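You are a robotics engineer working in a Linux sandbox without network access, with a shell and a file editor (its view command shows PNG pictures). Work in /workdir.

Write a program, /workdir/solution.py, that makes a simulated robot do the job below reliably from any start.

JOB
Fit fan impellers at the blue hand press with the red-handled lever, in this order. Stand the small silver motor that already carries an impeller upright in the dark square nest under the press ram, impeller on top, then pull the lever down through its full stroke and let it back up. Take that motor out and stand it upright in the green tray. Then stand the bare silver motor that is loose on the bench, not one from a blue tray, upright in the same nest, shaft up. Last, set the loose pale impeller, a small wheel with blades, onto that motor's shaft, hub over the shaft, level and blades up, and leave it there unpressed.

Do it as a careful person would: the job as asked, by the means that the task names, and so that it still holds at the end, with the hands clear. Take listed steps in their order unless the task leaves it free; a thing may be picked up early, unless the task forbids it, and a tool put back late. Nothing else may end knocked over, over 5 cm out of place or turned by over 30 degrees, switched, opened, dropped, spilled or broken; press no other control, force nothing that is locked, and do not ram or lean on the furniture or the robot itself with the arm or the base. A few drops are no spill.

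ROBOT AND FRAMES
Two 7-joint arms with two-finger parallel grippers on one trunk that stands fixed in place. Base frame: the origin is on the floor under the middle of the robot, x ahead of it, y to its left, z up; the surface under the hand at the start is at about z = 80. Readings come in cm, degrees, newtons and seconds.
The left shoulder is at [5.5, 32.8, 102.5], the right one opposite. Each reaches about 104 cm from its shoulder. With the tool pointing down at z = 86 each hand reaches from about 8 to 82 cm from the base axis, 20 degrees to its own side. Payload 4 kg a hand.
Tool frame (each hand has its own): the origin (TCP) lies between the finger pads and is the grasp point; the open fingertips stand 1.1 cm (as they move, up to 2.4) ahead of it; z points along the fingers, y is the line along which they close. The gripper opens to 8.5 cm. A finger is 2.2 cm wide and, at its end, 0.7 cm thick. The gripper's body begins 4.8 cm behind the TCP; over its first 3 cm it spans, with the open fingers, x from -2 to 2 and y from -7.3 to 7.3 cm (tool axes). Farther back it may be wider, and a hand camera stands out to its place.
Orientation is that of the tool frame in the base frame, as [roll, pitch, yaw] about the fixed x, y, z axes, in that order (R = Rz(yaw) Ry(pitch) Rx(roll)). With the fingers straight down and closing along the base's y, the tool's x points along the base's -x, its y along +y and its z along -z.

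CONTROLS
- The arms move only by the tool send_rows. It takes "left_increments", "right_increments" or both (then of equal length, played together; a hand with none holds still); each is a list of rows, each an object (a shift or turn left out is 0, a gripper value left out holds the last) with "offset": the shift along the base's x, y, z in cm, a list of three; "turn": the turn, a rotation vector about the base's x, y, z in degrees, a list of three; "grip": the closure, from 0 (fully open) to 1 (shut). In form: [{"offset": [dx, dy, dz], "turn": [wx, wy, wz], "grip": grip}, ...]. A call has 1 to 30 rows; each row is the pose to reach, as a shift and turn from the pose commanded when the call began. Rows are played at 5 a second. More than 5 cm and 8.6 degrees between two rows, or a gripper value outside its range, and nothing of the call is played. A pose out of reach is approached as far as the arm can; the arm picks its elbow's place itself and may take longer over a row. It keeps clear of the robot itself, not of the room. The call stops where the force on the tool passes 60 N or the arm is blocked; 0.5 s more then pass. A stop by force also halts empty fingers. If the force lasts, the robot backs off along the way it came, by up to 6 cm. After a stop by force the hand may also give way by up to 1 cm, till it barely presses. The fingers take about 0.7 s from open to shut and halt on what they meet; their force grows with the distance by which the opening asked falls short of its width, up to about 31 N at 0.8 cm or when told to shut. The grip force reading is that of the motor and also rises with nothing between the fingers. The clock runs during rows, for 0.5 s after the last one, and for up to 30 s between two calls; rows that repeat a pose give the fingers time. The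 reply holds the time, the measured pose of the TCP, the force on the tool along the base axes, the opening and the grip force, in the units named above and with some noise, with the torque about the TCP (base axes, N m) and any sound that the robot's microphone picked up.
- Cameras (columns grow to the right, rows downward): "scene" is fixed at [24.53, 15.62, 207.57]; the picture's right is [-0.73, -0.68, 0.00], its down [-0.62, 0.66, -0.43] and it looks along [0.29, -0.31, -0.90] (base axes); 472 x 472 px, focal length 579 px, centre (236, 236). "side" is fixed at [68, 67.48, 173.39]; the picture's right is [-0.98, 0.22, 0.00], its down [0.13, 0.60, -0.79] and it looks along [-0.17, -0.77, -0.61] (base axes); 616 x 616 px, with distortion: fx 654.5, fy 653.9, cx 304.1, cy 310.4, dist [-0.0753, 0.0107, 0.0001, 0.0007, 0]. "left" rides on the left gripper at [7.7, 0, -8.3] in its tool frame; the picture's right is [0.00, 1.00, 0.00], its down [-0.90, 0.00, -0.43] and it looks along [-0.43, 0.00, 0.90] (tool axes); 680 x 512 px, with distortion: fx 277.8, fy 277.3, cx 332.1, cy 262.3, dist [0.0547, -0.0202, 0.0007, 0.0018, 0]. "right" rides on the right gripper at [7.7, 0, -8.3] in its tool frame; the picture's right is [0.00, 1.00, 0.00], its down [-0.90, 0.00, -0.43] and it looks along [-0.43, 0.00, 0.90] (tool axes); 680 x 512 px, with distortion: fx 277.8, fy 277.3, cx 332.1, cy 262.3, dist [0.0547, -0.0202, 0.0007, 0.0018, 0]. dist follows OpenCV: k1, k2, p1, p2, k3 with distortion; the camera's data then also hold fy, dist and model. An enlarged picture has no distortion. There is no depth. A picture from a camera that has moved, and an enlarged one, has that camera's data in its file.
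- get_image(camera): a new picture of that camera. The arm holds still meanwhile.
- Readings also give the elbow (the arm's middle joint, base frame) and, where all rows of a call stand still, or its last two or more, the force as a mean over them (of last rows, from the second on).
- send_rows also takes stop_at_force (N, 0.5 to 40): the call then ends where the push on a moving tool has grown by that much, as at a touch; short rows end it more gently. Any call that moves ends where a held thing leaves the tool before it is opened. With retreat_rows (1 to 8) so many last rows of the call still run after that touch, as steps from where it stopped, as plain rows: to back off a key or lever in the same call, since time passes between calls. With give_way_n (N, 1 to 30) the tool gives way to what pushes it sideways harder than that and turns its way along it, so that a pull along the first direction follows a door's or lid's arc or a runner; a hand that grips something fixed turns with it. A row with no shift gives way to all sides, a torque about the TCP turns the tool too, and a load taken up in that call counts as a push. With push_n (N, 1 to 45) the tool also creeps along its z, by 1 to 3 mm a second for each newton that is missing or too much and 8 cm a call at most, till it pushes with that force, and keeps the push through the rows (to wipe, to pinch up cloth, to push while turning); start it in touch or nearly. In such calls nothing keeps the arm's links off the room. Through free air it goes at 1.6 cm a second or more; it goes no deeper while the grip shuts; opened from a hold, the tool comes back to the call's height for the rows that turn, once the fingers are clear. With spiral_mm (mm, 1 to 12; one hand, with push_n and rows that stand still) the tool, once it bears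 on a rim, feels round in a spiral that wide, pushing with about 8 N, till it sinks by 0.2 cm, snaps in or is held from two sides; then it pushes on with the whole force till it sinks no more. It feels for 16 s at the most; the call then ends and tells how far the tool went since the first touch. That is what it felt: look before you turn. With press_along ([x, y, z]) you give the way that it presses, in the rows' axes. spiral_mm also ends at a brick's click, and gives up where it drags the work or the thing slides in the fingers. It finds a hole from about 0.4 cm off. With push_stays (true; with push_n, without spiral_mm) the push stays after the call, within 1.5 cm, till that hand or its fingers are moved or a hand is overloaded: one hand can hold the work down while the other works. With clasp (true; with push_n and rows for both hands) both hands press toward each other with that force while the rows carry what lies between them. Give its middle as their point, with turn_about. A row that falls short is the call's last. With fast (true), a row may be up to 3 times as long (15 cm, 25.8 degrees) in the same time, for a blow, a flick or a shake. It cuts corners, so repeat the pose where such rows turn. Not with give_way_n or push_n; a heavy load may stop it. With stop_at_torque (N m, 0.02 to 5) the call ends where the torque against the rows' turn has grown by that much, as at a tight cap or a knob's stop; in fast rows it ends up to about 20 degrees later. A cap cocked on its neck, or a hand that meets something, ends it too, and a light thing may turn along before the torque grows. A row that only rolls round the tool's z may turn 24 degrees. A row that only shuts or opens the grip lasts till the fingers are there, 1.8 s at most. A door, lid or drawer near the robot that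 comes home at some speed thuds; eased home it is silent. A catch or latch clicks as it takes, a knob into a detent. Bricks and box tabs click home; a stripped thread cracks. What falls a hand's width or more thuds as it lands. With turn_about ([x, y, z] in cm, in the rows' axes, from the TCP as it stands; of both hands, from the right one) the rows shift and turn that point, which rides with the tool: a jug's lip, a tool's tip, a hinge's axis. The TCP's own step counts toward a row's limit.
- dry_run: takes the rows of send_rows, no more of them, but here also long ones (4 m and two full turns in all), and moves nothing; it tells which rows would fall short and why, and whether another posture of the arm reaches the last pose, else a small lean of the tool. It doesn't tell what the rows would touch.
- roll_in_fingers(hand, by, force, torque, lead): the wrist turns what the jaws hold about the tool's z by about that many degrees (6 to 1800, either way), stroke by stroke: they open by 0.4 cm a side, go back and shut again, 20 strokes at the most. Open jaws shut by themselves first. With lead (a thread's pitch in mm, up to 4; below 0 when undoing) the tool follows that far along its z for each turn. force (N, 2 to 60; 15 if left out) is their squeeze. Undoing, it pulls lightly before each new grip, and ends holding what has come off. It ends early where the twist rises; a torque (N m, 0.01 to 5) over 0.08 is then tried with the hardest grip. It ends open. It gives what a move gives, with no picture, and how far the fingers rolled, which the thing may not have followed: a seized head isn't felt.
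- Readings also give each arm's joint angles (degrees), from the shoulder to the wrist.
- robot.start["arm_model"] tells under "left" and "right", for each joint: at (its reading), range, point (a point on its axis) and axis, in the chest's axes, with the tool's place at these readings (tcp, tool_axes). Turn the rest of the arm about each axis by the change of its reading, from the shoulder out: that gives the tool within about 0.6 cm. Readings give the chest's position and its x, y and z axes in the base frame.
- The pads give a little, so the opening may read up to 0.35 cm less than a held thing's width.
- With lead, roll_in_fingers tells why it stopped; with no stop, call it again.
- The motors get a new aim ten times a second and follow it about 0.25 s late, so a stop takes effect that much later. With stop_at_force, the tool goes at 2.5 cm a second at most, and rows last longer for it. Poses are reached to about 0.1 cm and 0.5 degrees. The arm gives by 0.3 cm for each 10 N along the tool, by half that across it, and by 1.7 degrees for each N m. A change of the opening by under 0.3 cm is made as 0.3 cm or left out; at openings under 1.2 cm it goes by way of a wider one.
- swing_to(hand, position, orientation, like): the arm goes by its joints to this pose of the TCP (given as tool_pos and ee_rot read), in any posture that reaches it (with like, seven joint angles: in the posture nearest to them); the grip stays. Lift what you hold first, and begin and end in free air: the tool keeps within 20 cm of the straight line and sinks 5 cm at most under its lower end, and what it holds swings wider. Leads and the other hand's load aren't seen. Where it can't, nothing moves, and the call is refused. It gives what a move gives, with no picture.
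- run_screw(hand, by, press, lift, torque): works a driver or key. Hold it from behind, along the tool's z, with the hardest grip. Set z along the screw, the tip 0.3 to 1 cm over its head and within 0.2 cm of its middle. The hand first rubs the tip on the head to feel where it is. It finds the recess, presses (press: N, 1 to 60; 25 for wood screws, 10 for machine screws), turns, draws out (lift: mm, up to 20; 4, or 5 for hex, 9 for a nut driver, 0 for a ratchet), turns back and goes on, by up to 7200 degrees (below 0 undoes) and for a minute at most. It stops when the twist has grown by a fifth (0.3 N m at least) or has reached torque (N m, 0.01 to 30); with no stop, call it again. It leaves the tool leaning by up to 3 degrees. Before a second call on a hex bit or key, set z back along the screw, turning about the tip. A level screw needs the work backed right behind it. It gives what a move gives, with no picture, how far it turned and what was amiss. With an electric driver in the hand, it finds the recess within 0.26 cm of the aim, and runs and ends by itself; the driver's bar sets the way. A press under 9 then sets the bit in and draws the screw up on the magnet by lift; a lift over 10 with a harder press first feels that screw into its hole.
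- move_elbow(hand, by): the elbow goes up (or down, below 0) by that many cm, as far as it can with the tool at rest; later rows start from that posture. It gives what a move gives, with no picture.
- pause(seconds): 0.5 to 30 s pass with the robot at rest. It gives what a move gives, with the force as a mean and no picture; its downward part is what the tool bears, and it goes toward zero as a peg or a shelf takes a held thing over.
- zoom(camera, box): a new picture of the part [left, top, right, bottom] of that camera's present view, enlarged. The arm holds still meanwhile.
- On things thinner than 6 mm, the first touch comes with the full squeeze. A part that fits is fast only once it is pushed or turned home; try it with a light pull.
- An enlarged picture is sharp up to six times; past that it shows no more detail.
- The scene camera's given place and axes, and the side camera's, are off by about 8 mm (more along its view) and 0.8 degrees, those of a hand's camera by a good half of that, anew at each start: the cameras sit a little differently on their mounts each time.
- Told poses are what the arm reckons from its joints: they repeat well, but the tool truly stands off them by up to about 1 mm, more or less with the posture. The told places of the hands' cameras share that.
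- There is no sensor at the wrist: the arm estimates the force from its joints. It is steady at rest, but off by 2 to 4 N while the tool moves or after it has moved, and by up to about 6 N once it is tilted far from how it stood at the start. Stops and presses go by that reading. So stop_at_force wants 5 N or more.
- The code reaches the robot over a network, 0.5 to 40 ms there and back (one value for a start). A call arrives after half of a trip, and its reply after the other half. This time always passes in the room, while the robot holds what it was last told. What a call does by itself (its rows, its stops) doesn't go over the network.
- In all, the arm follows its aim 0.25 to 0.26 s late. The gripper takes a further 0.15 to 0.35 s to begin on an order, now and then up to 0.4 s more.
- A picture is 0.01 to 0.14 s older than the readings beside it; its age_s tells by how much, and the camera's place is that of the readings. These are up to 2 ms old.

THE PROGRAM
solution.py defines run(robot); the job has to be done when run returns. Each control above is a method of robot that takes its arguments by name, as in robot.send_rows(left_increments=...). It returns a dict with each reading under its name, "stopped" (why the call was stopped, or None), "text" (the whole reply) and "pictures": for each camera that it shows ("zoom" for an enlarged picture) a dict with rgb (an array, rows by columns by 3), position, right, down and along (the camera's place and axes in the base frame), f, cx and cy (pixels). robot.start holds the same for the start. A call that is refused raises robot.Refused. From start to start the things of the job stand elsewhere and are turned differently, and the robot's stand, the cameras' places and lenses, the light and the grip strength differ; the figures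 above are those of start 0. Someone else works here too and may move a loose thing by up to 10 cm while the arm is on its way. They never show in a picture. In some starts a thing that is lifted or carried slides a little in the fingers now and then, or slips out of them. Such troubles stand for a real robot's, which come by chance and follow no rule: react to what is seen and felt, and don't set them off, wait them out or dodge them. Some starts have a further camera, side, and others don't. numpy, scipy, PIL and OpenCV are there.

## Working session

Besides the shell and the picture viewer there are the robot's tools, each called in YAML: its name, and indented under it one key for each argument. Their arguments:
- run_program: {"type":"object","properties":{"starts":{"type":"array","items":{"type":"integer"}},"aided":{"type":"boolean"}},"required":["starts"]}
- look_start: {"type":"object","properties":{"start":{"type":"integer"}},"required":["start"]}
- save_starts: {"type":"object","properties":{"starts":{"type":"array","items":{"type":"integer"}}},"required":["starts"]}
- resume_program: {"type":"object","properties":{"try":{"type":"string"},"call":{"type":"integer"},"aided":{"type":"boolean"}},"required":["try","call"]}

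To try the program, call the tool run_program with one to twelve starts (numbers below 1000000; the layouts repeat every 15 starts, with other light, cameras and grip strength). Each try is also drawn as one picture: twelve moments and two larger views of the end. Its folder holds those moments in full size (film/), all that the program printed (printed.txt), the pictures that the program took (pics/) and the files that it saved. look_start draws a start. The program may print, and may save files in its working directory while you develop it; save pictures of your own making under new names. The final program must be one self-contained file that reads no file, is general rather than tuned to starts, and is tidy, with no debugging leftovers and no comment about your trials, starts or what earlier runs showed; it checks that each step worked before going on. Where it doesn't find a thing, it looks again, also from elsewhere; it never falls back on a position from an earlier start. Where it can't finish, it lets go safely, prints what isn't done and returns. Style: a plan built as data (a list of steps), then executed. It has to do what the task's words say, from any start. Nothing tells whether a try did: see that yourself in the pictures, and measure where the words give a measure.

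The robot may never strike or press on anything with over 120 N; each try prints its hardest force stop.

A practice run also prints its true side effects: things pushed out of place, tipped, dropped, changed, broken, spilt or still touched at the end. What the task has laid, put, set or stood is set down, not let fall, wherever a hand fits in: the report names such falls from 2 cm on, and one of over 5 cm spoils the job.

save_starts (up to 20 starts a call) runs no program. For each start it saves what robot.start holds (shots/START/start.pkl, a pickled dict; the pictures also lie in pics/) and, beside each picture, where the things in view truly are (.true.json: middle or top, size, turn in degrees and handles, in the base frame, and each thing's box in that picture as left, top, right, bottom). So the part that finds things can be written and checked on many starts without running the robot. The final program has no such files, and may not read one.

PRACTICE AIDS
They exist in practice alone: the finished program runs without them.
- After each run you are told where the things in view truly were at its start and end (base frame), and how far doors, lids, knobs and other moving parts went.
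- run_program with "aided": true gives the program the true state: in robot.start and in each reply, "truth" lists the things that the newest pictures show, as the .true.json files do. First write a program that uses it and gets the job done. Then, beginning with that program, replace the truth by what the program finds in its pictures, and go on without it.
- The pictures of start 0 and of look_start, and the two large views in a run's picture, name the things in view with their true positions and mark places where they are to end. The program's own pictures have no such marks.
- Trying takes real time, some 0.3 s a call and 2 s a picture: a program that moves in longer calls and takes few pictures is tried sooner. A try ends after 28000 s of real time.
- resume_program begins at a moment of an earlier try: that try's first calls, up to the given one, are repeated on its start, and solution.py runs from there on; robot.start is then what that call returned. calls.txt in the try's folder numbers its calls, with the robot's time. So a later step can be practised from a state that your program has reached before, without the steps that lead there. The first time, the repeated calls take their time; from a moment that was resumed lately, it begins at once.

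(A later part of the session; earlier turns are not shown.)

```bash
cd /workdir && cat src/p3c_scene.py src/p4_plan.py
```

```text
# -------------------------------------------------------------------------------------- the scene

BENCH_LEVEL = 80.0  # about; it is measured at the press
POOR_FIT = 0.68  # as a part of a good one


@dataclass
class Load:
    """The part in the hand, with its pose in the tool's frame."""
    kind: Kind
    grip: Grip
    pose: Pose


def best_place(scores, height):
    cell = np.unravel_index(scores.argmax(), MAP_SHAPE)
    return MAP_POINTS[cell] + height * UP, cell


class Scene:
    """What is known of the bench, and the looks of the hand's camera that keep it up to date."""

    def __init__(self, robot, arm):
        self.robot, self.arm = robot, arm
        self.lens = robot.start["pictures"][arm.side]
        self.mounting = self.press = self.tray = self.former_tray = self.bench = self.clutter = None
        self.loose = [FITTED, WHEEL, BARE]  # the parts that are not in the hand
        self.parts = {}  # poses of those whose place is known
        self.load = None

    @property
    def level(self):
        return BENCH_LEVEL if self.press is None else self.press.at[2] - NEST_HEIGHT

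    # Pictures

    def calibrate(self):
        """Find how the camera truly sits on the hand, from where it shows the finger pads."""
        self.arm.settle()
        width, height = np.shape(self.lens["rgb"])[1::-1]
        box = [0.19 * width, 0.53 * height, 0.81 * width, height]
        data = self.robot.zoom(camera=self.arm.side, box=box)["pictures"]["zoom"]
        told = Pose(np.array(data["position"]),
                    Rotation.from_matrix(np.column_stack([data["right"], data["down"], data["along"]])).as_matrix())
        pictures, pads, random = [Picture(data, told)], pad_model(self.arm.opening), np.random.default_rng(0)
        best = self.arm.pose, 0.0
        for attempt in range(600):
            middle, spread = (best[0].at, 0.3) if attempt % 2 else (self.arm.position, 0.6)
            guess = Pose(middle + spread * random.normal(size=3), self.arm.axes)
            best = max(best, fit(pads, guess, pictures, [0.6] * 6, 0.5), key=share_of)
            if attempt > 60 and share_of(best) > 0.68:
                self.mounting = fit(pads, best[0], pictures, [0.6] * 6, 0.1)[0].relative(told)
                return

    def picture(self, around=None, radius=4.0):
        """A new picture, or an enlarged one round a point; None if that point is out of view."""
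        self.arm.settle()
        camera, hand = self.arm.pose.carry(self.mounting), [(gripper_model(self.arm.opening), self.arm.pose)]
        if around is None:
            return Picture(self.robot.get_image(camera=self.arm.side)["pictures"][self.arm.side], camera, hand)
        view = Picture(self.lens, camera)
        pixels = view.project(around + ring(radius, 0, 12) @ camera.axes.T)
        if not view.inside(view.project(around)):
            return None
        box = np.clip([pixels.min(0), pixels.max(0)], 0, view.size).ravel().tolist()
        return Picture(self.robot.zoom(camera=self.arm.side, box=box)["pictures"]["zoom"], camera, hand)

    def things(self, without=None):
        """The known things as models and poses, to tell what they hide."""
        known = [(PRESS_MODEL, self.press), (TRAY_MODEL, self.tray)]
        held = [(self.load.kind, self.arm.pose.carry(self.load.pose))] if self.load else []
        known += [(looks(kind).bulk, pose) for kind, pose in [*self.parts.items(), *held] if kind is not without]
        return [(model, pose) for model, pose in known if pose is not None and model is not without]

    def in_view(self, picture, points, without):
        """The pixels of those points that a picture shows."""
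        pixels = picture.project(points)
        seen = picture.inside(pixels)
        for model, pose in picture.hand + self.things(without):
            seen &= ~model.hides(pose.local(points), pose.local(picture.camera.at))
        return pixels[seen]

    # The press, the tray and the rest of the bench

    def find_press(self, pictures):
        scores, yaws = match(pictures, "blue", self.level + NEST_HEIGHT + PLATE[4], PRESS_PATTERN, spaced(-40, 40, 8))
        at, cell = best_place(scores, self.level + NEST_HEIGHT)
        if scores[cell] > 0.6:
            pose = standing(at, yaws[cell])
            for reach, rise in ((1.2, 0), (0.5, 0.7 * (len(pictures) > 1))):
                pose, share = fit(PRESS_MODEL, pose, pictures, [1, 1, rise, 0, 0, 4], reach, self.things(PRESS_MODEL))
            log("press", scores[cell], share, pose.at, pose.yaw)
            if share > 0.25:
                self.press = pose

    def find_tray(self, pictures):
        scores, yaws = match(pictures, "tray", self.level + 2.5, TRAY_PATTERN, spaced(0, 175, 5))
        at, cell = best_place(scores, self.level)
        pose, share = self.fit_tray(standing(at, yaws[cell]), pictures)
        log("tray", scores[cell], share, pose.at, pose.yaw)
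        self.former_tray = self.tray or self.former_tray
        self.tray = pose if scores[cell] > 0.5 and share > 0.3 else None

    def fit_tray(self, guess, pictures):
        return fit(TRAY_MODEL, guess, pictures, [0.7, 0.7, 0, 0, 0, 3], 0.8, self.things(TRAY_MODEL))

    def check_tray(self, picture):
        """Search for the tray anew if the picture shows a good part of its place, but not its edges there."""
        x, y = TRAY_HALF - TRAY_WALL
        rim = np.vstack([grid(spaced(-x, x, 1), [-y, y], [TRAY_HEIGHT]), grid([-x, x], spaced(-y, y, 1), [TRAY_HEIGHT])])
        if self.tray is not None and len(self.in_view(picture, self.tray.place(rim), TRAY_MODEL)) > len(rim) / 5:
            pose, share = self.fit_tray(self.tray, [picture])
            log("tray check", share, np.linalg.norm(pose.at - self.tray.at), len(self.in_view(picture, self.tray.place(rim), TRAY_MODEL)))
            if share < 0.24 or np.linalg.norm(pose.at - self.tray.at) > 1.3:
                log("tray gone")
                self.find_tray([picture])

    def map_bench(self, pictures):
        """Map the bench's top, a bluer green than the floor, and whatever unknown stands on it."""
        views = [each.chart(np.dstack([each.colours["green"], each.colours["green"] * each.colours["blueness"],
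                                       np.ones_like(each.past_hand)])
                            * (each.past_hand * each.uncovered(self.things()))[..., None], self.level)
                 for each in pictures]
        green, blueness, seen = np.moveaxis(sum(views), -1, 0)
        blueness = blueness / np.maximum(green, 0.1)
        mat = (green > 0.5) & (blueness > np.median(blueness[green > 0.5]) - 0.04)
        outline = np.vstack([MAP_POINTS[ndimage.binary_opening(mat, disc(1.5))], self.press.place(rectangle(*PLATE))])
        self.bench = draw(np.zeros(MAP_SHAPE, np.uint8), outline, 1) > 0
        self.clutter = ndimage.binary_opening(self.bench & (seen > 0.8) & (green < 0.4), disc(1.0))

    def ground(self, kind, points):
        """The height of what a part would rest on at these places."""
        x, y, _ = np.moveaxis(self.press.local(points), -1, 0)
        heights = np.full(x.shape, self.level)
        if self.tray is not None:
            heights[np.all(np.abs(self.tray.local(points)[..., :2]) < TRAY_HALF, -1)] += TRAY_FLOOR
        heights[(x > PLATE[0]) & (x < PLATE[1]) & (np.abs(y) < PLATE[3])] = self.press.at[2] + PLATE[4]
        heights[np.maximum(np.abs(x), np.abs(y)) < NEST_HALF] = self.press.at[2] + NEST_RIM * (kind.bulk[0][0] > NEST_HALF)
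        if kind is WHEEL and BARE in self.parts:
            tip = self.parts[BARE].place([0, 0, SHAFT_TIP])
            heights[np.linalg.norm((points - tip)[..., :2], axis=-1) < 1.0] = tip[2]
        return heights

    # The parts

    def form(self, kind):
        """What a loose part was last seen as: itself, or fallen over."""
        return next(each for each in self.loose if each.upright is kind.upright)

    def fit_part(self, kind, starts, picture, freedom):
        """An upright part's pose, fitted from the best of these starts, and how well (1 is good); None if poorly."""
        look, others = looks(kind), self.things(kind)
        pose, share = max((fit(look.model, start, [picture], freedom, 0.6, others) for start in starts), key=share_of)
        if share < POOR_FIT * look.good:
            log("no fit", kind.name, starts[0].at)
            return None, 0.0
        pose, share = fit(look.model, pose, [picture], freedom, 0.15, others)
        pose = pose.carry(standing(-look.seat.at))
        log(kind.name, round(share, 2), pose.at, pose.yaw, pose.lean)
        return pose, share / look.good

    def measure(self, kind, guess, freedom=(0.6, 0.6, 0.6, 3, 3, 10)):
        """Fit an upright part in an enlarged picture of where it is thought to be."""
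        picture = self.picture(guess.place(looks(kind).height * UP))
        return self.fit_part(kind, looks(kind).starts(guess), picture, freedom) if picture else (None, 0.0)

    def measure_held(self):
        """Fit the part in the fingers, where it may have slid and tipped between the pads."""
        kind, last, freedom = self.load.kind, self.arm.pose.carry(self.load.pose), [0.5, 0.5, 0.5, 6, 6, 10]
        look, ahead = looks(kind), standing(self.arm.position, self.arm.yaw)
        picture = self.picture(last.place(look.height * UP), 4.5)
        best = self.fit_part(kind, look.starts(last), picture, freedom)
        if share_of(best) < 1:
            pivot = ahead.place([self.load.grip.back, 0, 0])
            tips = [turn(lean * ahead.axes[:, 1]) for lean in spaced(-40, 60, 10)]
            starts = [start for tip in tips for start in look.starts(Pose(pivot + tip @ (last.at - pivot), tip @ last.axes))]
            shifts = grid(spaced(-2.4, 2.4, 0.15), [-0.2, 0, 0.2], spaced(-2.4, 0.3, 0.3)) @ ahead.axes.T
            starts = overlays(look.model, starts, shifts, picture, self.things(kind), 6)
            best = max(best, self.fit_part(kind, starts, picture, freedom), key=share_of)
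        return best

    def measure_fallen(self, kind, guess):
        """Fit a fallen part, which may lie any way round and some way off the guess."""
        look, others = looks(kind), self.things(kind)
        picture = self.picture(guess.place(look.height * UP), 7.0)
        if picture is None:
            return None, 0.0
        turns = [standing(guess.at, yaw).carry(look.seat) for yaw in spaced(0, 350, 10)]
        shifts = grid(spaced(-3, 3, 0.2), spaced(-3, 3, 0.2), [0])
        starts = [guess.carry(look.seat), *overlays(look.model, turns, shifts, picture, others, 8)]
        poses = [fit(look.model, start.carry(standing([0, 0, 0], spin)), [picture], [0.6, 0.6, 0.6, 8, 8, 10], 0.6, others)[0]
                 for start in starts for spin in look.spins]
        pose, share = max([(pose, cover(look.model, pose, picture, others)[0]) for pose in poses], key=share_of)
        middle, (x, y, _) = pose.place(kind.upright.bulk[-1][2] / 2 * UP), pose.axes[:, 2]
        log(kind.name, round(share, 2), middle - look.height * UP, np.degrees(np.arctan2(y, x)), pose.lean)
        return standing(middle - look.height * UP, np.degrees(np.arctan2(y, x))), (share / look.good) ** 2

    def above_ground(self, kind, pose):
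        face = looks(kind).height * UP
        return (pose.place(face) - face)[2] - self.ground(kind, pose.at[None])[0]

    def grounded(self, kind, pose):
        """The pose moved along the line of sight onto what the part rests on, if it is near enough for that."""
        face, above = looks(kind).height * UP, self.above_ground(kind, pose)
        if abs(above) > (0.4 if isinstance(kind, Fallen) else 0.8) or pose.lean > 5:
            return pose
        sight = pose.place(face) - self.arm.pose.place(self.mounting.at)
        return standing(pose.place(face) - face - above * sight / sight[2], pose.yaw)

    def candidates(self, kind, picture):
        """Where a picture may show a part: on the bench, on the press or on the bare motor; best first."""
        look, ground, found = looks(kind), self.ground(kind, MAP_POINTS), []
        known = [(looks(each).bulk, pose) for each, pose in self.parts.items() if (each, kind) != (BARE, WHEEL)]
        for level in self.level + np.array([0.1, NEST_HEIGHT - 0.2, NEST_HEIGHT + SHAFT_TIP]):
            here = (np.abs(ground - level) < 0.8) & (True if self.bench is None else self.bench)
            if here.any():
                scores = match([picture], "pale", level + look.height, look.pattern, others=known)[0] * here
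                peaks = (scores > 0.62) & (scores == cv2.dilate(scores, disc(3)))
                found += zip(scores[peaks], MAP_POINTS[peaks] + level * UP)
        for score, at in sorted(found, key=lambda each: -each[0])[:3]:
            log("candidate", kind.name, score, at)
            yield kind, standing(at)

    def search(self, kind, picture):
        """Measure a part where it was; failing that, look for it all over a picture, upright or fallen."""
        last = [(kind, self.parts.pop(kind))] if kind in self.parts else []
        forms = [kind.upright] + [each for each in FALLEN if each.upright is kind.upright and self.bench is not None]
        best = POOR_FIT, kind, None
        for form, guess in chain(last, *(self.candidates(form, picture) for form in forms)):
            pose, rating = (self.measure_fallen if isinstance(form, Fallen) else self.measure)(form, guess)
            if rating > best[0] and -1.5 < self.above_ground(form, pose) < 1.5 + isinstance(form, Fallen):
                best = rating, form, self.grounded(form, pose)
                if rating > 1:
                    break
        _, form, pose = best
        if pose is not None:
            self.loose[self.loose.index(kind)], self.parts[form] = form, pose
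            log("   snapped", form.name, pose.at)

    def look(self, closely=None):
        """Take a picture: measure one part, forget what has left its place and search for what is missing."""
        picture = self.picture()
        if self.press is None:
            self.find_press([picture])
        if self.press is not None:
            for kind, pose in list(self.parts.items()):
                pixels = self.in_view(picture, pose.place(ring(looks(kind).radius, looks(kind).height, 16)), kind)
                if kind is not closely and len(pixels) >= 12 and picture.sample(picture.colours["green"], pixels[None]).mean() > 0.6:
                    log("gone", kind.name)
                    del self.parts[kind]
            for kind in sorted(self.loose, key=lambda each: each is not closely):
                if kind is closely or kind not in self.parts:
                    self.search(kind, picture)
        return picture


# ------------------------------------------------------------------------------- finding the way

MARGINS = (1.5, 1.0, 0.6, 0.25)
TALL = 45.0  # the height that is assumed for the press with its lever, and for unknown things
MOVED_AT_MOST = 10.0  # how far someone else may have shifted a thing


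def hand_cloud(tilt, opening, held=None, grip=None, sag=0.0):
    """Points on the hand, the wrist and what is held, from the TCP: ahead, to the left, up."""
    tip, inner, knuckle = pad_tip(opening), opening / 2, 4.6 + 0.32 * opening
    points = [grid([-1.1, 1.1], [inner, inner + 0.75], spaced(tip - 3.75, tip, 1.0))]
    sides = [-1, 1] if tilt < STEEP else [-1]
    for z in spaced(tip - 3.2, -7.8, 1.0):
        outer = np.interp(-z, [3.2 - tip, 4.8], [inner + 1.4, knuckle])
        across = spaced(0 if z < -4.8 else inner, outer, 1.2)
        points.append(grid(np.multiply(sides, 1.95 if z < -3 else 1.35), across, [z]))
    for z in np.r_[spaced(-7.8, -20, 1.3), -23, -26]:
        body = ring(3.8 if z > -12.5 else 4.7, z, 16)
        points.append(body if tilt < STEEP or z < -18 else body[body[:, 0] < 0.01])
    points.append(grid([-5.4], [0, 1.3, 2.6], spaced(-12.2, -8.5, 1.3)))
    points += [grid([6.4, 9.8], [0, 1.5], [-11.4, -8.2]), grid([7.6], [0, 4.5], [-15, -12.6])]
    points = np.vstack(points)
    points = np.unique(np.vstack([points, points * [1, -1, 1]]).round(3), axis=0) @ tool_axes(0, tilt).T
    wrist = np.vstack([ring(4, -6.5, 6), ring(7.5, -2, 20), ring(7.5, 15, 20)]) - WRIST_TO_TCP * pointing(0, tilt)
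    points = np.vstack([points, wrist])
    if held:
        body = [ring(radius, z, 12) for radius, bottom, top in held.bulk for z in (bottom - sag, top)]
        points = np.vstack([points, np.vstack(body) + [grip.back, 0, -grip.up]])
    return points


class Room:
    """Maps of how high things stand on the bench and how low they hang over it."""

    def __init__(self, scene, without=None):
        self.level = scene.level
        self.floor = np.full(MAP_SHAPE, -np.inf, np.float32)
        self.ceiling = np.full(MAP_SHAPE, np.inf, np.float32)
        self.grown = {}
        solids = [scene.press.place(rectangle(*box)) for box in PRESS_STANDING]
        solids += [scene.press.place(rectangle(-NEST_OUTER, NEST_OUTER, -NEST_OUTER, NEST_OUTER, NEST_RIM))]
        if scene.tray is not None:
            solids += [scene.tray.place(wall) for wall in tray_walls(TRAY_HEIGHT)]
        elif scene.former_tray is not None:
            x, y = TRAY_HALF + MOVED_AT_MOST
            solids += [scene.former_tray.place(rectangle(-x, x, -y, y, TRAY_HEIGHT))]
        for kind, pose in scene.parts.items():
            if kind is not without:
                solids += [pose.place(np.vstack([ring(radius, z, 16) for z in (bottom, top)]))
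                           for radius, bottom, top in kind.bulk]
        for solid in sorted(solids, key=lambda points: points[:, 2].max()):
            draw(self.floor, solid, solid[:, 2].max())
        for box in reversed(PRESS_HANGING):
            solid = scene.press.place(rectangle(*box))
            draw(self.ceiling, solid, solid[0, 2])
        self.floor[scene.clutter] = self.level + TALL

    def free(self, points):
        """Whether all the points keep well away from everything."""
        cells = tuple(np.clip((points[:, :2] - MAP_CORNER) / CELL, 0, np.subtract(MAP_SHAPE, 1)).astype(int).T)
        tops = np.where(np.isfinite(self.ceiling), self.level + TALL, np.maximum(self.floor, self.level))
        return np.all(points[:, 2] > cv2.dilate(tops.astype(np.float32), disc(2.0))[cells] + 1.5)

    def limits(self, poses, cloud, margin):
        """Lowest and highest TCP height at each pose that keeps this far beside everything."""
        if margin not in self.grown:
            self.grown[margin] = cv2.dilate(self.floor, disc(margin)), cv2.erode(self.ceiling, disc(margin))
        floor, ceiling = self.grown[margin]
        yaw = np.radians(poses[..., 3:]).astype(np.float32)
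        ahead, left, up = cloud.T.astype(np.float32)
        cells = ((poses[..., :2] - MAP_CORNER) / CELL + 0.5).astype(np.float32)
        row = cells[..., :1] + (np.cos(yaw) * ahead - np.sin(yaw) * left) / CELL
        column = cells[..., 1:] + (np.sin(yaw) * ahead + np.cos(yaw) * left) / CELL
        cell = (np.clip(row, 0, MAP_SHAPE[0] - 1).astype(np.int32) * MAP_SHAPE[1]
                + np.clip(column, 0, MAP_SHAPE[1] - 1).astype(np.int32))
        return (floor.ravel()[cell] - up).max(-1), (ceiling.ravel()[cell] - up).min(-1)

    def clearance(self, poses, cloud, rise):
        """The widest margin with which the hand can stand at each pose and rise from it; 0 if none."""
        best = np.zeros(len(poses))
        for margin in reversed(MARGINS):
            low, high = self.limits(poses, cloud, margin)
            best[(low + min(margin, 0.35) <= poses[:, 2]) & (poses[:, 2] + rise + 0.5 <= high)] = margin
        return best


def route(arm, room, start, goal, cloud, tilt, lowest):
    """A curve of poses (x, y, z, yaw) from over the start to over the goal, short and low.

    Carrying low keeps a slip from becoming a fall. Curves with two free control points are
    compared; each gets the least height that clears what is under the hand.
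    """
    def curves(controls, count):
        t = np.linspace(0, 1, count)[:, None]
        return (start + t * (goal - start) + 3 * t * (1 - t) ** 2 * controls[:, :1]
                + 3 * t ** 2 * (1 - t) * controls[:, 1:])

    def lifted(paths, margin):
        low, high = room.limits(paths, cloud, margin)
        low = ndimage.maximum_filter1d(np.maximum(low + 1.0, lowest), 2, axis=1)
        low[:, [0, -1]] = np.maximum(low[:, [0, -1]], [start[2], goal[2]])
        steps = np.linalg.norm(np.diff(paths, axis=1) * [1, 1, 0, 0.2], axis=-1)
        along = np.cumsum(np.pad(steps, ((0, 0), (1, 0))), axis=1)
        paths[..., 2] = (low[:, None] - np.abs(along[:, None] - along[..., None])).max(-1)
        slack = arm.slack(paths[..., :3], paths[..., 3], tilt)
        cost = np.sum(steps * (1 + 0.7 * (paths[:, 1:, 2] - lowest) + np.maximum(2 - slack[:, 1:], 0)), axis=1)
        allowed = np.minimum(slack[:, [0, -1]].min(axis=1, keepdims=True) - 0.5, 0)
        blocked = (paths[..., 2] > np.minimum(high - 0.5, max(lowest + 20, start[2], goal[2]))) | (slack < allowed)
        return np.where(blocked.any(axis=1), np.inf, cost)

    random = np.random.default_rng(0)
    for margin in MARGINS:
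        controls = random.normal(size=(300, 2, 4)) * [20, 20, 0, 40] * np.linspace(0, 1, 300)[:, None, None]
        costs = lifted(curves(controls, 24), margin)
        nearby = controls[costs.argmin()] + random.normal(size=(100, 2, 4)) * [3, 3, 0, 8]
        controls, costs = np.vstack([controls, nearby]), np.r_[costs, lifted(curves(nearby, 24), margin)]
        paths = curves(controls[np.argsort(costs)[:12]], 100)
        costs = lifted(paths, margin)
        if np.isfinite(costs.min()):
            return paths[costs.argmin()]
    return None
```

```bash
cd /workdir && sed -n 1,330p src/p5_job.py
```

```text
# ------------------------------------------------------------------------------------- the places

HOVER = 6.8  # how far over a grip the hand waits and looks


class Place:
    """Where a part is to stand: the spots (x, y, z, approach) on offer, and whether a part sits there."""
    standoff, height = 0.0, 0.8  # how far before and above the spot the carrying ends
    tolerance = 0.25  # how far beside the spot a part may be let go
    grips = slice(None)  # which of a part's grips suit the place
    final = True  # whether a part that is found there can be left as it is

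    def renew(self, scene, spot):
        """The spot after a last look from close by; None if another has to be chosen."""
        return spot

    def viewpoint(self, scene, tool):
        """Where the hand goes from the pose in which it let go, to look at the result."""
        return tool + [0, 0, HOVER, 0]


class Nest(Place):
    grips = slice(1)

    def spots(self, scene):
        return grid(*scene.press.at[:, None], scene.press.yaw + spaced(-35, 35, 5))

    def holds(self, scene, pose):
        offset = pose.at - scene.press.at
        return np.hypot(*offset[:2]) < 0.45 and abs(offset[2]) < 0.3 and pose.lean < 5

    def viewpoint(self, scene, tool=None):
        return BY_THE_BODY.tool(np.r_[scene.press.at + HOVER * UP, scene.press.yaw])


class Tray(Place):
    def spots(self, scene):
        reach = TRAY_HALF - TRAY_WALL - 3.2
        feet = scene.tray.place(grid(spaced(-reach[0], reach[0], 1.4), spaced(-reach[1], reach[1], 1.6), [TRAY_FLOOR]))
        return np.vstack([grid(*foot[:, None], spaced(-130, 40, 7.5)) for foot in feet])

    def holds(self, scene, pose):
        if scene.tray is None:
            return False
        inside = scene.tray.local(pose.at)
        return np.all(np.abs(inside[:2]) < TRAY_HALF - TRAY_WALL - 1.2) and inside[2] < 1.0 and pose.lean < 6

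    def renew(self, scene, spot):
        before = scene.tray
        scene.check_tray(scene.picture())
        if scene.tray is None:
            raise Trouble("the tray is not where it was")
        return spot if scene.tray is before else None


class Shaft(Place):
    standoff, height, tolerance, grips = 8.0, -3.5, 0.035, slice(1)

    def spots(self, scene):
        return grid(*scene.parts[BARE].place([0, 0, SHAFT_TIP])[:, None], scene.press.yaw + spaced(-8, 8, 4))

    def holds(self, scene, pose):
        if BARE not in scene.parts:
            return False
        offset = pose.at - scene.parts[BARE].place([0, 0, SHAFT_TIP])
        return np.hypot(*offset[:2]) < 0.3 and abs(offset[2]) < 0.4 and pose.lean < 6

    def renew(self, scene, spot):
        """Only check that the motor stands where the steeper look from above has found it."""
        seen, _ = scene.measure(BARE, scene.parts[BARE], [0.6, 0.6, 0.05, 0, 0, 0])
        if seen is None or np.linalg.norm(seen.at - scene.parts[BARE].at) > 0.4:
            del scene.parts[BARE]
            raise Trouble("the bare motor is not where it was")
        return spot

    def viewpoint(self, scene, tool):
        return tool + np.r_[2 * UP - 7 * heading(tool[3]), 0]


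class OpenBench(Place):
    """Free bench near a point, from where a part can be taken with level fingers."""
    final = False

    def __init__(self, near):
        self.near = near

    def feet(self, scene, span):
        feet = grid(*(self.near[:2, None] + spaced(-span, span, 3)), [scene.level])
        inland = ndimage.distance_transform_edt(scene.bench) * CELL
        feet = feet[np.array([inland[cell_of(foot)] > 6 for foot in feet]) & (scene.ground(BARE, feet) == scene.level)]
        around = np.vstack([ring(radius, 0, 24) for radius in (2, 4, 6)])
        return feet[Room(scene).limits(np.column_stack([feet, np.zeros(len(feet))]), around, 1.0)[0] < scene.level]

    def spots(self, scene):
        return np.vstack([np.empty((0, 4))] + [grid(*foot[:, None], spaced(-180, 120, 20)) for foot in self.feet(scene, 21)])

    def holds(self, scene, pose):
        return pose.lean < 5


class Clearing(OpenBench):
    """Free bench where the hand can turn a fallen part up: across the arm's reach, so the wrist stays bent."""

    def __init__(self, near, kind, turn_up):
        super().__init__(near)
        self.kind, self.turn_up, self.grips = kind, turn_up, slice(1) if turn_up else slice(1, None)

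    def spots(self, scene):
        feet, room, first, last = self.feet(scene, 60), Room(scene, without=self.kind), self.kind.grips[0], self.kind.raised_grip
        outward = np.degrees(np.arctan2(*(feet - scene.arm.shoulder).T[1::-1]))
        spots = np.vstack([np.column_stack([feet, outward + side]) for side in (-95, -75, -55, 55, 75, 95)])
        for tilt in spaced(first.tilt, last.tilt, 15):
            spots = spots[scene.arm.slack(spots[:, :3] + 5 * UP, spots[:, 3], tilt) > 3]
        for grip in (first, last):
            spots = spots[room.clearance(grip.tool(spots), hand_cloud(grip.tilt, grip.opening), HOVER) >= 1]
        return spots


# ---------------------------------------------------------------------------------------- the job

MOST_LEAN = 27  # from which a motor that is let go still rocks back onto its foot
TRAVEL_HEIGHT, LEVER_TILT, LOOKOUT_TILT = 10.0, 87, 36
HOME = np.array([47.0, -7.0, 102.0, -45.0])  # free air in front of the machines, where the wrist changes its bend
LOOKOUTS = np.array([[[42, 26, 108, -5], [42, 2, 108, 0], [42, -22, 108, -15]],
                     [[36, -12, 108, -20], [36, 12, 108, -5], [36, 36, 108, 0]]], float)


class Job:
    def __init__(self, robot):
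        self.robot = robot
        self.arm = Arm(robot, "left")
        self.scene = Scene(robot, self.arm)
        self.nest_gauged = False  # whether the nest's height was measured on the motor in it
        self.dropped = None  # a part that has left the fingers, and is to be set down anew wherever it landed

    # Moving about

    @property
    def here(self):
        return np.r_[self.arm.position, self.arm.yaw]

    def follow(self, path, tilts, step):
        """Go along planned poses at an even pace, with a short rest at either end."""
        lengths = np.linalg.norm(np.diff(path, axis=0) * [1, 1, 1, 0.45], axis=1)
        along = np.r_[0, np.cumsum(lengths)]
        table = np.column_stack([path, np.linspace(*tilts, len(path))])
        marks = np.r_[0, spaced(0, along[-1], step), along[-1]]
        rows = np.column_stack([np.interp(marks, along, column) for column in table.T])
        self.arm.follow([(row[:3], tool_axes(*row[3:])) for row in rows], 1.05 * step)

    def glide(self, goal, tilt):
        """Take the empty hand to a pose (x, y, z, yaw), over the low things and round the tall ones, if it can."""
        tilts = (self.arm.tilt, tilt)
        if np.any(np.abs(self.here - goal) > [0.4, 0.4, 0.4, 1.5]) or abs(tilts[0] - tilt) > 1.5:
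            cloud = np.vstack([hand_cloud(each, self.arm.opening) for each in tilts])
            lowest = max(self.scene.level + TRAVEL_HEIGHT, min(self.here[2], goal[2]))
            path = route(self.arm, Room(self.scene), self.here, goal, cloud, tilt, lowest)
            if path is None:
                return False
            self.follow(np.vstack([self.here, path, goal]), tilts, 3.5)
        self.arm.raise_elbow()
        return True

    def cross(self, goal, tilt):
        """Glide to a pose; if there is no way, draw back, and if need be change the tilt at home."""
        if not self.glide(goal, tilt):
            log("draw back")
            self.arm.feel_along(-3 * self.arm.axes[:, 2], 8)
            detour = [(HOME, max(self.arm.tilt, 0)), (HOME, max(tilt, 0)), (goal, tilt)]
            if not self.glide(goal, tilt) and not all(self.glide(*leg) for leg in detour):
                raise Trouble("no free way for the hand")

    def swing(self, goal, tilt):
        """Go by the joints into the posture for a pose; with the arm held high if the direct way is not free."""
        first, last = self.arm.reading("joint angles"), self.arm.posture(goal, tilt)
        high = [np.r_[angles[0], 0, angles[2], 90, angles[4:]] for angles in (first, last)]
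        room, hand = Room(self.scene), hand_cloud(0, self.arm.opening) @ tool_axes(0, 0)
        for postures in ([first, last], [first, *high, last]):
            way = np.vstack([np.linspace(*ends, 40) for ends in zip(postures, postures[1:])])
            if room.free(np.vstack([Pose(*self.arm.forward(angles)).place(hand) for angles in way])):
                for angles in postures[1:]:
                    self.arm.swing(angles)
                return
        raise Trouble("no free way to swing the arm")

    def travel(self, goal, tilt, opening):
        """Go to a pose, by way of home if the wrist has to bend the other way or a joint is wound up."""
        _, _, upper_twist, _, lower_twist, bend, _ = self.arm.reading("joint angles")
        wound = abs(upper_twist) > 110 or abs(lower_twist) > 135
        if wound or (bend > 0) != (tilt < STEEP) or (bend > 0) != (self.arm.tilt < STEEP):
            with suppress(FellShort):
                if (bend > 0) != (self.arm.tilt < STEEP) and not wound:
                    raised = np.maximum(self.here, [-np.inf, -np.inf, self.scene.level + TRAVEL_HEIGHT, -np.inf])
                    self.cross(raised, 0 if bend > 0 else 70)
                self.cross(HOME, 0 if self.arm.tilt < STEEP else 70)
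            self.swing(HOME, max(tilt, 0))
        self.cross(goal, tilt)
        if abs(self.arm.opening - opening) > 0.3:
            self.arm.set_opening(opening)

    # Looking

    def get_ready(self):
        """Turn the right arm aside, bring the left one into its working posture and look over the bench."""
        other = Arm(self.robot, "right")
        angles = other.reading("joint angles")
        wanted = -70 * np.sign(other.model_axes[0, 2])
        first = np.clip(angles[0] + wanted, *(other.limits[0] + [6, -6])) - angles[0]
        angles[0] += first
        angles[2] += (wanted - first) * np.sign(other.model_axes[0, 2] * other.model_axes[2, 2])
        other.swing(angles)
        self.arm.swing(self.arm.posture(LOOKOUTS[0, 0], LOOKOUT_TILT))
        self.survey()

    def survey(self):
        """Look over the bench from high up; from further places as long as something is missing."""
        scene, pictures = self.scene, []
        if scene.clutter is not None:
            self.travel(LOOKOUTS[0, 0], LOOKOUT_TILT, FULL_OPENING)
            self.swing(LOOKOUTS[0, 0], LOOKOUT_TILT)
        for lookouts in LOOKOUTS:
            for lookout in lookouts:
                self.follow(np.array([self.here, lookout]), (LOOKOUT_TILT, LOOKOUT_TILT), 4.0)
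                if scene.mounting is None:
                    scene.calibrate()
                if scene.mounting is not None:
                    pictures.append(scene.look())
            if scene.press is not None:
                if scene.clutter is None:
                    scene.find_press(pictures)
                scene.find_tray(pictures)
                scene.map_bench(pictures)
                if scene.tray is not None and len(scene.parts) == len(scene.loose):
                    return
        if scene.press is None:
            raise Trouble("the press is not to be seen")

    def find(self, kind, place):
        """Make sure that the part and its place are known; tells whether it is itself or has fallen over."""
        def missing():
            if self.scene.form(kind) not in self.scene.parts:
                return kind.name
            return "green tray" if isinstance(place, Tray) and self.scene.tray is None else None

        if missing():
            self.survey()
        if missing():
            raise Trouble(f"the {missing()} is not to be seen")
        return self.scene.form(kind)

    # Taking and setting down

    def rate(self, room, grip, poses, rise):
        """A cost for each hand pose: low with room round the fingers and the arm far from its limits."""
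        slack = np.minimum(*(self.arm.slack(poses[:, :3] + up * UP, poses[:, 3], grip.tilt) for up in (0, rise)))
        clearance = room.clearance(poses, hand_cloud(grip.tilt, grip.opening), rise)
        cost = 15 / np.maximum(clearance, 0.01) + 2.5 * np.maximum(5 - slack, 0)
        return np.where((clearance > 0) & (slack > 0), cost, np.inf)

    def carrying_way(self, room, kind, grip, start, spot, place):
        goal = grip.tool(spot) - place.standoff * np.r_[heading(spot[3]), 0] + [0, 0, place.height, 0]
        gap = grip.slide + 0.2
        cloud = hand_cloud(grip.tilt, grip.width, kind, grip, sag=gap - 1)
        return route(self.arm, room, start, goal, cloud, grip.tilt, self.scene.level + grip.up + gap)

    def pair(self, kind, grip, starts, costs, place):
        """Of the hand poses to start from and the place's spots, the best two that have a way between them."""
        room, spots = Room(self.scene, without=kind), place.spots(self.scene)
        spots[:, 3] = grip.approach(spots[:, 3])
        costs = (costs[:, None] + np.linalg.norm((starts[:, None] - spots) * [0.3, 0.3, 0, 0.12], axis=-1)
                 + self.rate(room, grip, grip.tool(spots), 1.0 if place.standoff else HOVER))
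        for _ in range(5):
            if not np.isfinite(costs).any():
                break
            start, spot = np.unravel_index(costs.argmin(), costs.shape)
            if self.carrying_way(room, kind, grip, starts[start], spots[spot], place) is not None:
                return starts[start], spots[spot]
            costs[np.ix_(np.abs(starts[:, 3] - starts[start, 3]) < 20, np.abs(spots[:, 3] - spots[spot, 3]) < 20)] = np.inf
        return None

    def choose(self, kind, place):
        """The grip, the direction to take the part from, and the spot to set it on."""
        room, part, press = Room(self.scene, without=kind), self.scene.parts[kind], self.scene.press
        under_ram = np.linalg.norm((part.at - press.at)[:2]) < 4
        yaws = press.yaw + spaced(-45, 45, 5) if under_ram else spaced(-180, 120, 5)
        for grip in kind.grips[place.grips]:
            takes = grip.tool(grid(*part.at[:, None], yaws if grip.turn is None else [grip.approach(part.yaw)]))
            costs = self.rate(room, grip, takes, HOVER)
            found = np.isfinite(costs).any() and self.pair(kind, grip, takes, costs, place)
            if found:
                return grip, found[0][3], found[1]
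        raise NoWay(f"no free way to take the {kind.name} and set it down")

    def approach(self, kind, place):
        """Hover over the part until what is seen there agrees with the plan; None if it needs no moving."""
        scene = self.scene
        for count in range(6):
            if self.find(kind, place) is not kind:
                raise Trouble(f"the {kind.name} is not as it was")
            if place.final and kind is not self.dropped and place.holds(scene, scene.parts[kind]):
                return None
            grip, yaw, spot = self.choose(kind, place)
            parts, tray = dict(scene.parts), scene.tray
            self.travel(grip.tool(np.r_[parts[kind].at + HOVER * UP, yaw]), grip.tilt, grip.opening)
            picture = scene.look(closely=kind)
            if not count:
                scene.check_tray(picture)
            if len(scene.parts) < len(parts) or tray is not None and scene.tray is None:
                self.survey()
            elif scene.tray is tray and all(each in parts and np.linalg.norm(pose.at - parts[each].at) < 0.6
                                            for each, pose in scene.parts.items()):
                seen = yaw if grip.turn is None else grip.approach(scene.parts[kind].yaw)
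                if abs(seen - yaw) < 10:
                    return grip, seen, spot
        raise Trouble(f"the {kind.name} does not stay put")

    def take(self, kind, grip, yaw):
        """From hovering, sink round the part and close the fingers on it."""
        part = self.scene.parts[kind]
        position, axes = grip.tool(np.r_[part.at, yaw])[:3], tool_axes(yaw, grip.tilt)
        self.arm.follow([(position + (HOVER - 1) * UP, axes)], 1.0)
        if self.arm.send([(position + height * UP, axes) for height in spaced(HOVER - 1.4, 0, 0.45)], stop_at_force=9):
            raise Trouble("the fingers met something on their way down")
        self.arm.set_opening(0)
        log("TAKEN", kind.name, grip.tilt, grip.up, self.arm.opening)
        self.scene.load, self.dropped = Load(kind, grip, self.arm.pose.relative(part)), None
        self.scene.loose.remove(kind)
        del self.scene.parts[kind]
        if not self.holding():
            raise Trouble(f"the fingers did not close on the {kind.name}")
```

```bash
cd /workdir && sed -n 331,600p src/p5_job.py; cat dev/log.py dev/mishap.py
```

```text
    def holding(self):
        width = self.scene.load.grip.width if self.scene.load else np.nan
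        return max(width - 0.65, width / 2) < self.arm.opening < width + 0.35

    def in_hand(self):
        """The pose of the held part, as the camera shows it."""
        kind, tool = self.scene.load.kind, self.arm.pose
        if not self.holding():
            raise Trouble(f"the {kind.name} has left the fingers")
        if self.scene.load.grip.blind or isinstance(kind, Fallen):
            return tool.carry(self.scene.load.pose)
        pose, _ = self.scene.measure_held()
        if pose is None:
            raise Trouble(f"the {kind.name} is not seen in the fingers")
        self.scene.load.pose = tool.relative(pose)
        return pose

    def carry(self, place, spot=None):
        """Bring the held part close to a spot of the place, choosing another if need be."""
        kind, grip = self.scene.load.kind, self.scene.load.grip
        for _ in range(3):
            if spot is None:
                spot = (self.pair(kind, grip, self.here[None], np.zeros(1), place) or (None, None))[1]
            path = None if spot is None else self.carrying_way(Room(self.scene), kind, grip, self.here, spot, place)
            if path is not None:
                self.follow(np.vstack([self.here, path]), (grip.tilt, grip.tilt), 1.8)
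                spot = place.renew(self.scene, spot)
                if spot is not None:
                    return spot
            spot = None
        raise Trouble(f"no free way to carry the {kind.name}")

    def set_down(self, place, spot):
        """Level the held part, bring its foot over the spot, lower it until it bears and let go."""
        kind, grip, arm = self.scene.load.kind, self.scene.load.grip, self.arm
        held = self.in_hand()
        for _ in range(3):
            if held.lean > MOST_LEAN and place.final:
                raise Trouble(f"the {kind.name} hangs askew in the fingers")
            levelling = turn(np.degrees(np.cross(held.axes[:, 2], UP)) * (1.5 < held.lean < 6))
            axes, target = levelling @ arm.axes, spot[:3] + levelling @ (arm.position - held.at)
            low = 0.5 + kind.bulk[0][0] * np.sin(np.radians(held.lean))
            over = max(arm.position[2] - target[2], low + 0.3) * UP
            arm.follow([(np.r_[arm.position[:2], target[2]] + over, axes), (target + over, axes), (target + low * UP, axes)], 1.0)
            held = self.in_hand()
            log("  off", held.at - spot[:3])
            if np.linalg.norm(held.at - spot[:3] - low * UP) < 0.25:
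                break
        miss = (held.at - spot[:3]) * [1, 1, 0]
        for left in reversed(range(6)):
            if not arm.lower_to_touch(low + 0.8, -0.8 * miss):
                raise Trouble(f"the {kind.name} met nothing to stand on")
            miss = (arm.pose.carry(self.scene.load.pose).at - spot[:3]) * [1, 1, 0]
            log("  touch", arm.pose.carry(self.scene.load.pose).at - spot[:3], arm.reading("force"))
            if np.linalg.norm(miss) < place.tolerance or not left:
                break
            arm.shift(low * UP)
        if held.lean > 6:
            arm.set_opening(grip.width + 0.4)
            arm.follow([(grip.tool(np.r_[spot[:3], arm.yaw])[:3] - 0.1 * UP, arm.axes)], 0.15)
        self.let_go()
        self.scene.parts[kind] = standing(spot[:3], spot[3] - (grip.turn or 0))

    def let_go(self):
        log("LETGO")
        self.arm.set_opening(self.scene.load.grip.opening)
        self.scene.loose.append(self.scene.load.kind)
        self.scene.load = None

    def turn_up(self, spot):
        """Turn the hand up with a fallen part in it, keeping that part just off the bench."""
        kind, held = self.scene.load.kind, self.scene.load.pose.carry(self.scene.load.kind.rest)
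        points = held.place(np.vstack([ring(radius, z, 16) for radius, *heights in kind.upright.bulk for z in heights]))
        grip, start, waypoints = kind.raised_grip, self.arm.position, []
        goal = grip.tool(spot)[:3]
        for part in spaced(0, 1, 1 / 14):
            axes = tool_axes(spot[3], kind.grips[0].tilt + part * (grip.tilt - kind.grips[0].tilt))
            height = spot[2] + 1.2 - (points @ axes[2]).min()
            waypoints.append((np.r_[(start + part * (goal - start))[:2], height], axes))
        self.arm.follow(waypoints, 3.0)
        self.scene.load = Load(kind.raised, grip, Pose(goal, axes).relative(standing(spot[:3], spot[3])))

    def put(self, kind, place):
        """Move a part to a place, and look that it sits there."""
        plan = self.approach(kind, place)
        if plan is None:
            return
        grip, yaw, spot = plan
        self.take(kind, grip, yaw)
        spot = self.carry(place, spot)
        if isinstance(kind, Fallen) and grip is kind.grips[0]:
            self.turn_up(spot)
            kind, grip = kind.raised, kind.raised_grip
        self.set_down(place, spot)
        try:
            viewpoint = place.viewpoint(self.scene, grip.tool(spot))
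            self.arm.follow([(np.r_[self.here[:2], viewpoint[2]], tool_axes(spot[3], grip.tilt))], 0.6)
            self.cross(viewpoint, grip.tilt)
        except Trouble:
            del self.scene.parts[kind]
            raise
        picture = self.scene.look(closely=kind)
        if isinstance(place, Tray):
            self.scene.check_tray(picture)
        if kind not in self.scene.parts or not place.holds(self.scene, self.scene.parts[kind]):
            raise Trouble(f"the {kind.name} does not sit right")

    def move(self, kind, place):
        """Put a part in its place: first stand it up if it has fallen; go by the open bench if it is hemmed in."""
        while True:
            form = self.find(kind, place)
            goal = place if form is kind else Clearing(self.scene.parts[form].at, form, turn_up=True)
            try:
                self.put(form, goal)
            except NoWay:
                near = self.scene.parts[form].at
                self.put(form, OpenBench(near) if form is kind else Clearing(near, form, turn_up=False))
                self.put(form, goal)
            if form is kind:
                return

    # The lever

    def lever_pose(self, angle, aim):
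        """The hand as a fork round the handle, pointing along aim, with the lever pulled by that angle."""
        elevation = np.radians(LEVER_REST + angle)
        handle = self.scene.press.axes @ [np.cos(elevation), 0, np.sin(elevation)]
        closing = unit(np.cross(aim, handle))
        position = self.scene.press.place(LEVER_PIVOT) + LEVER_GRIP * handle - 0.5 * aim
        return position, np.column_stack([np.cross(closing, aim), closing, aim])

    def lever_angle(self, aim):
        x, _, z = self.scene.press.local(self.arm.position + 0.5 * aim) - LEVER_PIVOT
        return np.degrees(np.arctan2(z, x)) % 360 - LEVER_REST

    def pull_lever(self):
        """Pull the lever to its stop with the fingers loosely round the handle, and guide it back."""
        def slack(yaw):
            aim = pointing(yaw, LEVER_TILT)
            positions = [self.lever_pose(angle, aim)[0] for angle in (0, 35, 70, 106)]
            return self.arm.slack(np.array(positions + [positions[0] - 21 * aim]), yaw, LEVER_TILT).min()

        yaw = max(self.scene.press.yaw + spaced(-30, -60, 5), key=slack)
        aim = pointing(yaw, LEVER_TILT)
        position, axes = self.lever_pose(0, aim)
        self.travel(np.r_[position - 21 * aim, yaw], LEVER_TILT, 6.5)
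        self.arm.follow([(position - 7 * aim, axes)], 2.5)
        if self.arm.send([(position - gap * aim, axes) for gap in spaced(6.5, 0, 0.5)], stop_at_force=10):
            raise Trouble("the fingers met something beside the handle")
        self.arm.set_opening(3.4)

        def sweep(first, last):
            poses = [self.lever_pose(angle, aim) for angle in spaced(first, last, 3 if last < 90 else 0.75)[1:]]
            return self.arm.send(poses, origin=self.lever_pose(first, aim))

        angle, reached, at_stop = 0, 0, False
        for goal in [87, *range(99, 120, 3)]:
            if sweep(angle, goal):
                angle = self.lever_angle(aim)
                break
            gained, angle, reached = self.lever_angle(aim) - reached, goal, self.lever_angle(aim)
            force = np.linalg.norm(self.arm.reading("force"))
            log("lever", goal, reached, force)
            at_stop = reached > LEVER_STROKE - 1.5 and gained < 1.2 or reached > LEVER_STROKE + 2.5
            if at_stop or force > 48:
                break
        sweep(angle, 80)
        sweep(80, 0)
        self.arm.set_opening(6.5)
        self.arm.follow([(position - 7 * aim, axes), (position - 21 * aim, tool_axes(yaw, LEVER_TILT))], 2.5)
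        if reached < LEVER_STROKE - 1.5:
            raise Trouble("the lever did not go through its stroke")

    def wheel_in_nest(self):
        """How much higher than an unpressed one the impeller in the nest seems."""
        self.travel(Nest().viewpoint(self.scene), BY_THE_BODY.tilt, BY_THE_BODY.opening)
        pose, _ = self.scene.measure(FITTED, self.scene.parts[FITTED])
        if pose is None or np.linalg.norm(pose.at - self.scene.press.at) > 1:
            del self.scene.parts[FITTED]
            raise Trouble("the motor is not seen in the nest")
        log("wheel height", self.scene.above_ground(FITTED, pose))
        return self.scene.above_ground(FITTED, pose)

    def press_impeller(self):
        """Work the lever, and look that the impeller went down the shaft."""
        if not self.nest_gauged:
            self.scene.press.at[2] += self.wheel_in_nest()
            self.nest_gauged = True
        self.pull_lever()
        if self.wheel_in_nest() > (PRESSED.wheel - FITTED.wheel) / 2:
            raise Trouble("the impeller was not pressed on")
        self.scene.parts[PRESSED] = self.scene.parts.pop(FITTED)
        self.scene.loose[self.scene.loose.index(FITTED)] = PRESSED

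    # Getting clear

    def stand_clear(self):
        """Lift the empty hand over the low things and draw it back a little, as far as the arm allows."""
        goal = np.r_[self.here[:2], max(self.here[2], self.scene.level + TRAVEL_HEIGHT + 1), self.here[3]]
        goals = goal - np.outer([4, 2, 0], np.r_[heading(goal[3]), 0])
        slack = self.arm.slack(goals[:, :3], goal[3], self.arm.tilt)
        self.cross(goals[np.minimum(slack, 1).argmax()], self.arm.tilt)

    def recover(self):
        """After trouble: stand what is still held on the bench, get clear and look again."""
        if self.holding():
            with suppress(Trouble, self.robot.Refused):
                bench = OpenBench(self.arm.position)
                self.set_down(bench, self.carry(bench))
        if self.holding():
            with suppress(self.robot.Refused):
                self.arm.lower_to_touch(self.arm.position[2] - self.scene.level - 1.5)
        if self.scene.load is not None:
            self.dropped = self.scene.load.kind
            self.let_go()
        if self.scene.clutter is not None:
            self.stand_clear()
            self.scene.look()


# --------------------------------------------------------------------------------------- the plan

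@dataclass(frozen=True)
class Step:
    """One step of the job; one that rests on the last has that one checked again before a new attempt."""
    words: str
    action: Callable
    arguments: tuple = ()
    rests_on_last: bool = False


PLAN = [
    Step("look over the bench", Job.get_ready),
    Step("stand the motor that carries an impeller in the nest", Job.move, (FITTED, Nest())),
    Step("pull the lever through its stroke and let it back up", Job.press_impeller, rests_on_last=True),
    Step("stand that motor in the green tray", Job.move, (PRESSED, Tray())),
    Step("stand the bare motor in the nest", Job.move, (BARE, Nest())),
    Step("set the loose impeller on its shaft", Job.move, (WHEEL, Shaft()), rests_on_last=True),
    Step("take the hand away", Job.stand_clear),
]
ATTEMPTS = 8


def attempt(robot, job, steps):
    """Carry out the steps; after trouble, get into a safe state. Tells whether all went well."""
    try:
        for step in steps:
            step.action(job, *step.arguments)
        return True
    except (Trouble, robot.Refused) as trouble:
        print(f"Trouble while trying to {step.words}: {trouble}.")
        log("TROUBLE", trouble, job.here, job.arm.tilt, job.arm.opening, [f.name for f in __import__("traceback").extract_tb(trouble.__traceback__)][1:])
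    try:
        job.recover()
    except (Trouble, robot.Refused) as trouble:
        print(f"Trouble while getting clear: {trouble}.")
    return False


def run(robot):
    job = Job(robot)
    LOG.job = job
    for number, step in enumerate(PLAN):
        again = PLAN[number - step.rests_on_last:number + 1]
        if not any(attempt(robot, job, again if count else [step]) for count in range(ATTEMPTS)):
            print("Not done: " + "; ".join(each.words for each in PLAN[number:]) + ".")
            return
        log("DONE", step.words)
    print("The job is done.")


class LOG:
    job = None
    count = 0


def log(*items):
    def show(x):
        if isinstance(x, np.ndarray):
            return "[" + " ".join(f"{v:.2f}" for v in x) + "]"
        return f"{x:.2f}" if isinstance(x, (float, np.floating)) else str(x)
    if LOG.job is not None:
        with open("log.txt", "a") as f:
            f.write(f"{LOG.job.arm.reply['time']:.0f} " + " ".join(map(show, items)) + "\n")


def _dump_pictures(original):
    def picture(self, *a, **k):
        import pickle
        p = original(self, *a, **k)
        if p is not None and LOG.job is not None:
            LOG.count += 1
            flat = lambda q: None if q is None else (q.at, q.axes)
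            pickle.dump(dict(n=LOG.count, time=self.arm.reply["time"], camera=flat(p.camera), tool=flat(self.arm.pose), opening=self.arm.opening,
                             press=flat(self.press), tray=flat(self.tray), parts={k.name: flat(v) for k, v in self.parts.items()}, args=a),
                        open("shots.pkl", "ab"))
        return p
    return picture


Scene.picture = _dump_pictures(Scene.picture)


def _dump_trouble(original):
    def recover(self):
        import pickle, sys, traceback
        sc, flat = self.scene, lambda q: None if q is None else (q.at, q.axes)
        pickle.dump(dict(time=self.arm.reply["time"], reply={k: v for k, v in self.arm.reply.items() if k.startswith("left")},
                         press=flat(sc.press), tray=flat(sc.tray), parts={k.name: flat(v) for k, v in sc.parts.items()},
                         bench=None if sc.bench is None else np.packbits(sc.bench), clutter=None if sc.clutter is None else np.packbits(sc.clutter),
                         model={k: self.robot.start[k] for k in ("arm_model", "chest axes", "chest position")}),
                    open("troubles.pkl", "ab"))
        return original(self)
    return recover


Job.recover = _dump_trouble(Job.recover)


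# ---- practice harness: lets parts go in mid-carry, or knocks them over, to produce fallen parts
MISHAP = dict(kinds=MISHAP_KINDS, left=dict())
_follow = Job.follow


def _rng(job, name):
    return np.random.default_rng(int(np.asarray(job.robot.start["pictures"]["left"]["rgb"], np.int64).sum()) + len(name))


def _follow_and_lose(self, path, tilts, step):
    load = self.scene.load
    name = load and load.kind.name
    if load is None or name not in MISHAP["kinds"] or MISHAP["left"].get(name, 1) == 0:
        return _follow(self, path, tilts, step)
    MISHAP["left"][name] = 0
    rng = _rng(self, name)
    cut = int(len(path) * rng.uniform(*MISHAP["kinds"][name]))
    _follow(self, path[:max(cut, 3)], tilts, step)
    arm, room = self.arm, Room(self.scene)
    if load.kind is not WHEEL:
        for lift, tilt, roll in ((1.2, -42, 0), (2.0, 0, 42 * rng.choice([-1, 1]))):
            axes = tool_axes(arm.yaw, arm.tilt + tilt) @ turn([0, 0, roll])
            cloud = hand_cloud(0, load.grip.opening) @ tool_axes(0, 0) @ (turn(-arm.yaw * UP) @ axes).T
            here = self.here + [0, 0, lift + MISHAP['kinds'].get('high', 0), 0]
            low, high = room.limits(np.array([here, here + np.r_[-3 * heading(arm.yaw) + 2 * UP, 0]]), cloud, 1.5)
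            if low.max() + 0.5 < here[2] < high.min() - 3 and here[2] + cloud[:, 2].min() > self.scene.level + 0.7:
                start = arm.axes
                rotation = turn_between(start, axes)
                arm.follow([(here[:3], start), (here[:3], axes)], 1.0)
                arm.set_opening(load.grip.opening)
                arm.follow([(here[:3] - 3 * heading(here[3]) + 2 * UP, axes), (here[:3] - 3 * heading(here[3]) + 2 * UP, tool_axes(here[3], arm.tilt if tilt else load.grip.tilt))], 1.5)
                break
        else:
            arm.set_opening(load.grip.opening)
    else:
        arm.set_opening(6.8)
    log("MISHAP", name, self.here)
    raise Trouble("practice mishap")


Job.follow = _follow_and_lose
_put = Job.put


def _put_and_knock(self, kind, place):
    """Knock a motor over in the nest: a bare or fitted one once it is there, a pressed one before it is taken."""
    name = "knock " + kind.name
    due = name in MISHAP["kinds"] and MISHAP["left"].get(name, 1)
    if not (due and kind is PRESSED):
        _put(self, kind, place)
    if due and (kind is PRESSED or isinstance(place, Nest)):
        MISHAP["left"][name] = 0
        arm, at, way = self.arm, self.scene.parts[kind].at, heading(_rng(self, name).uniform(*MISHAP["kinds"][name]))
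        self.travel(Nest().viewpoint(self.scene), 70, 0)
        axes = arm.axes
        tip = at + (3.2 if kind is BARE else 5.0) * UP - 1.9 * axes[:, 2]
        reach = kind.bulk[-1][0] + 1.5
        arm.follow([(np.r_[(tip - reach * way)[:2], arm.position[2]], axes), (tip - reach * way, axes)], 1.0)
        arm.feel_along((reach + 1.2) * way, 12)
        arm.shift(3 * UP)
        arm.set_opening(6)
        log("MISHAP", name, way)
        del self.scene.parts[kind]
        raise Trouble("practice mishap")


Job.put = _put_and_knock
_arm_follow = Arm.follow


def _arm_follow_and_lose(self, waypoints, step):
    """Open the fingers somewhere on the last approach to a place."""
    job = LOG.job
    load = job and job.scene.load
    name = load and "late " + load.kind.name
    if name in MISHAP["kinds"] and MISHAP["left"].get(name, 1) and len(waypoints) == 3 and step == 1.0:
        MISHAP["left"][name] = 0
        part = _rng(job, name).uniform(*MISHAP["kinds"][name])
        first, second = waypoints[:2]
        goal = first[0] + part * (second[0] - first[0])
        _arm_follow(self, [first], step)
        count = int(np.linalg.norm(goal - self.position)) + 1
        rows = [{"offset": ((goal - self.position) * min(k / count, 1)).tolist()} for k in range(1, count + 1)]
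        rows[max(count - 2, 0)]["grip"] = 1 - load.grip.opening / FULL_OPENING
        self.reply = self.robot.send_rows(left_increments=rows)
        log("MISHAP", name, part, job.here)
        raise Trouble("practice mishap")
    return _arm_follow(self, waypoints, step)


Arm.follow = _arm_follow_and_lose
```

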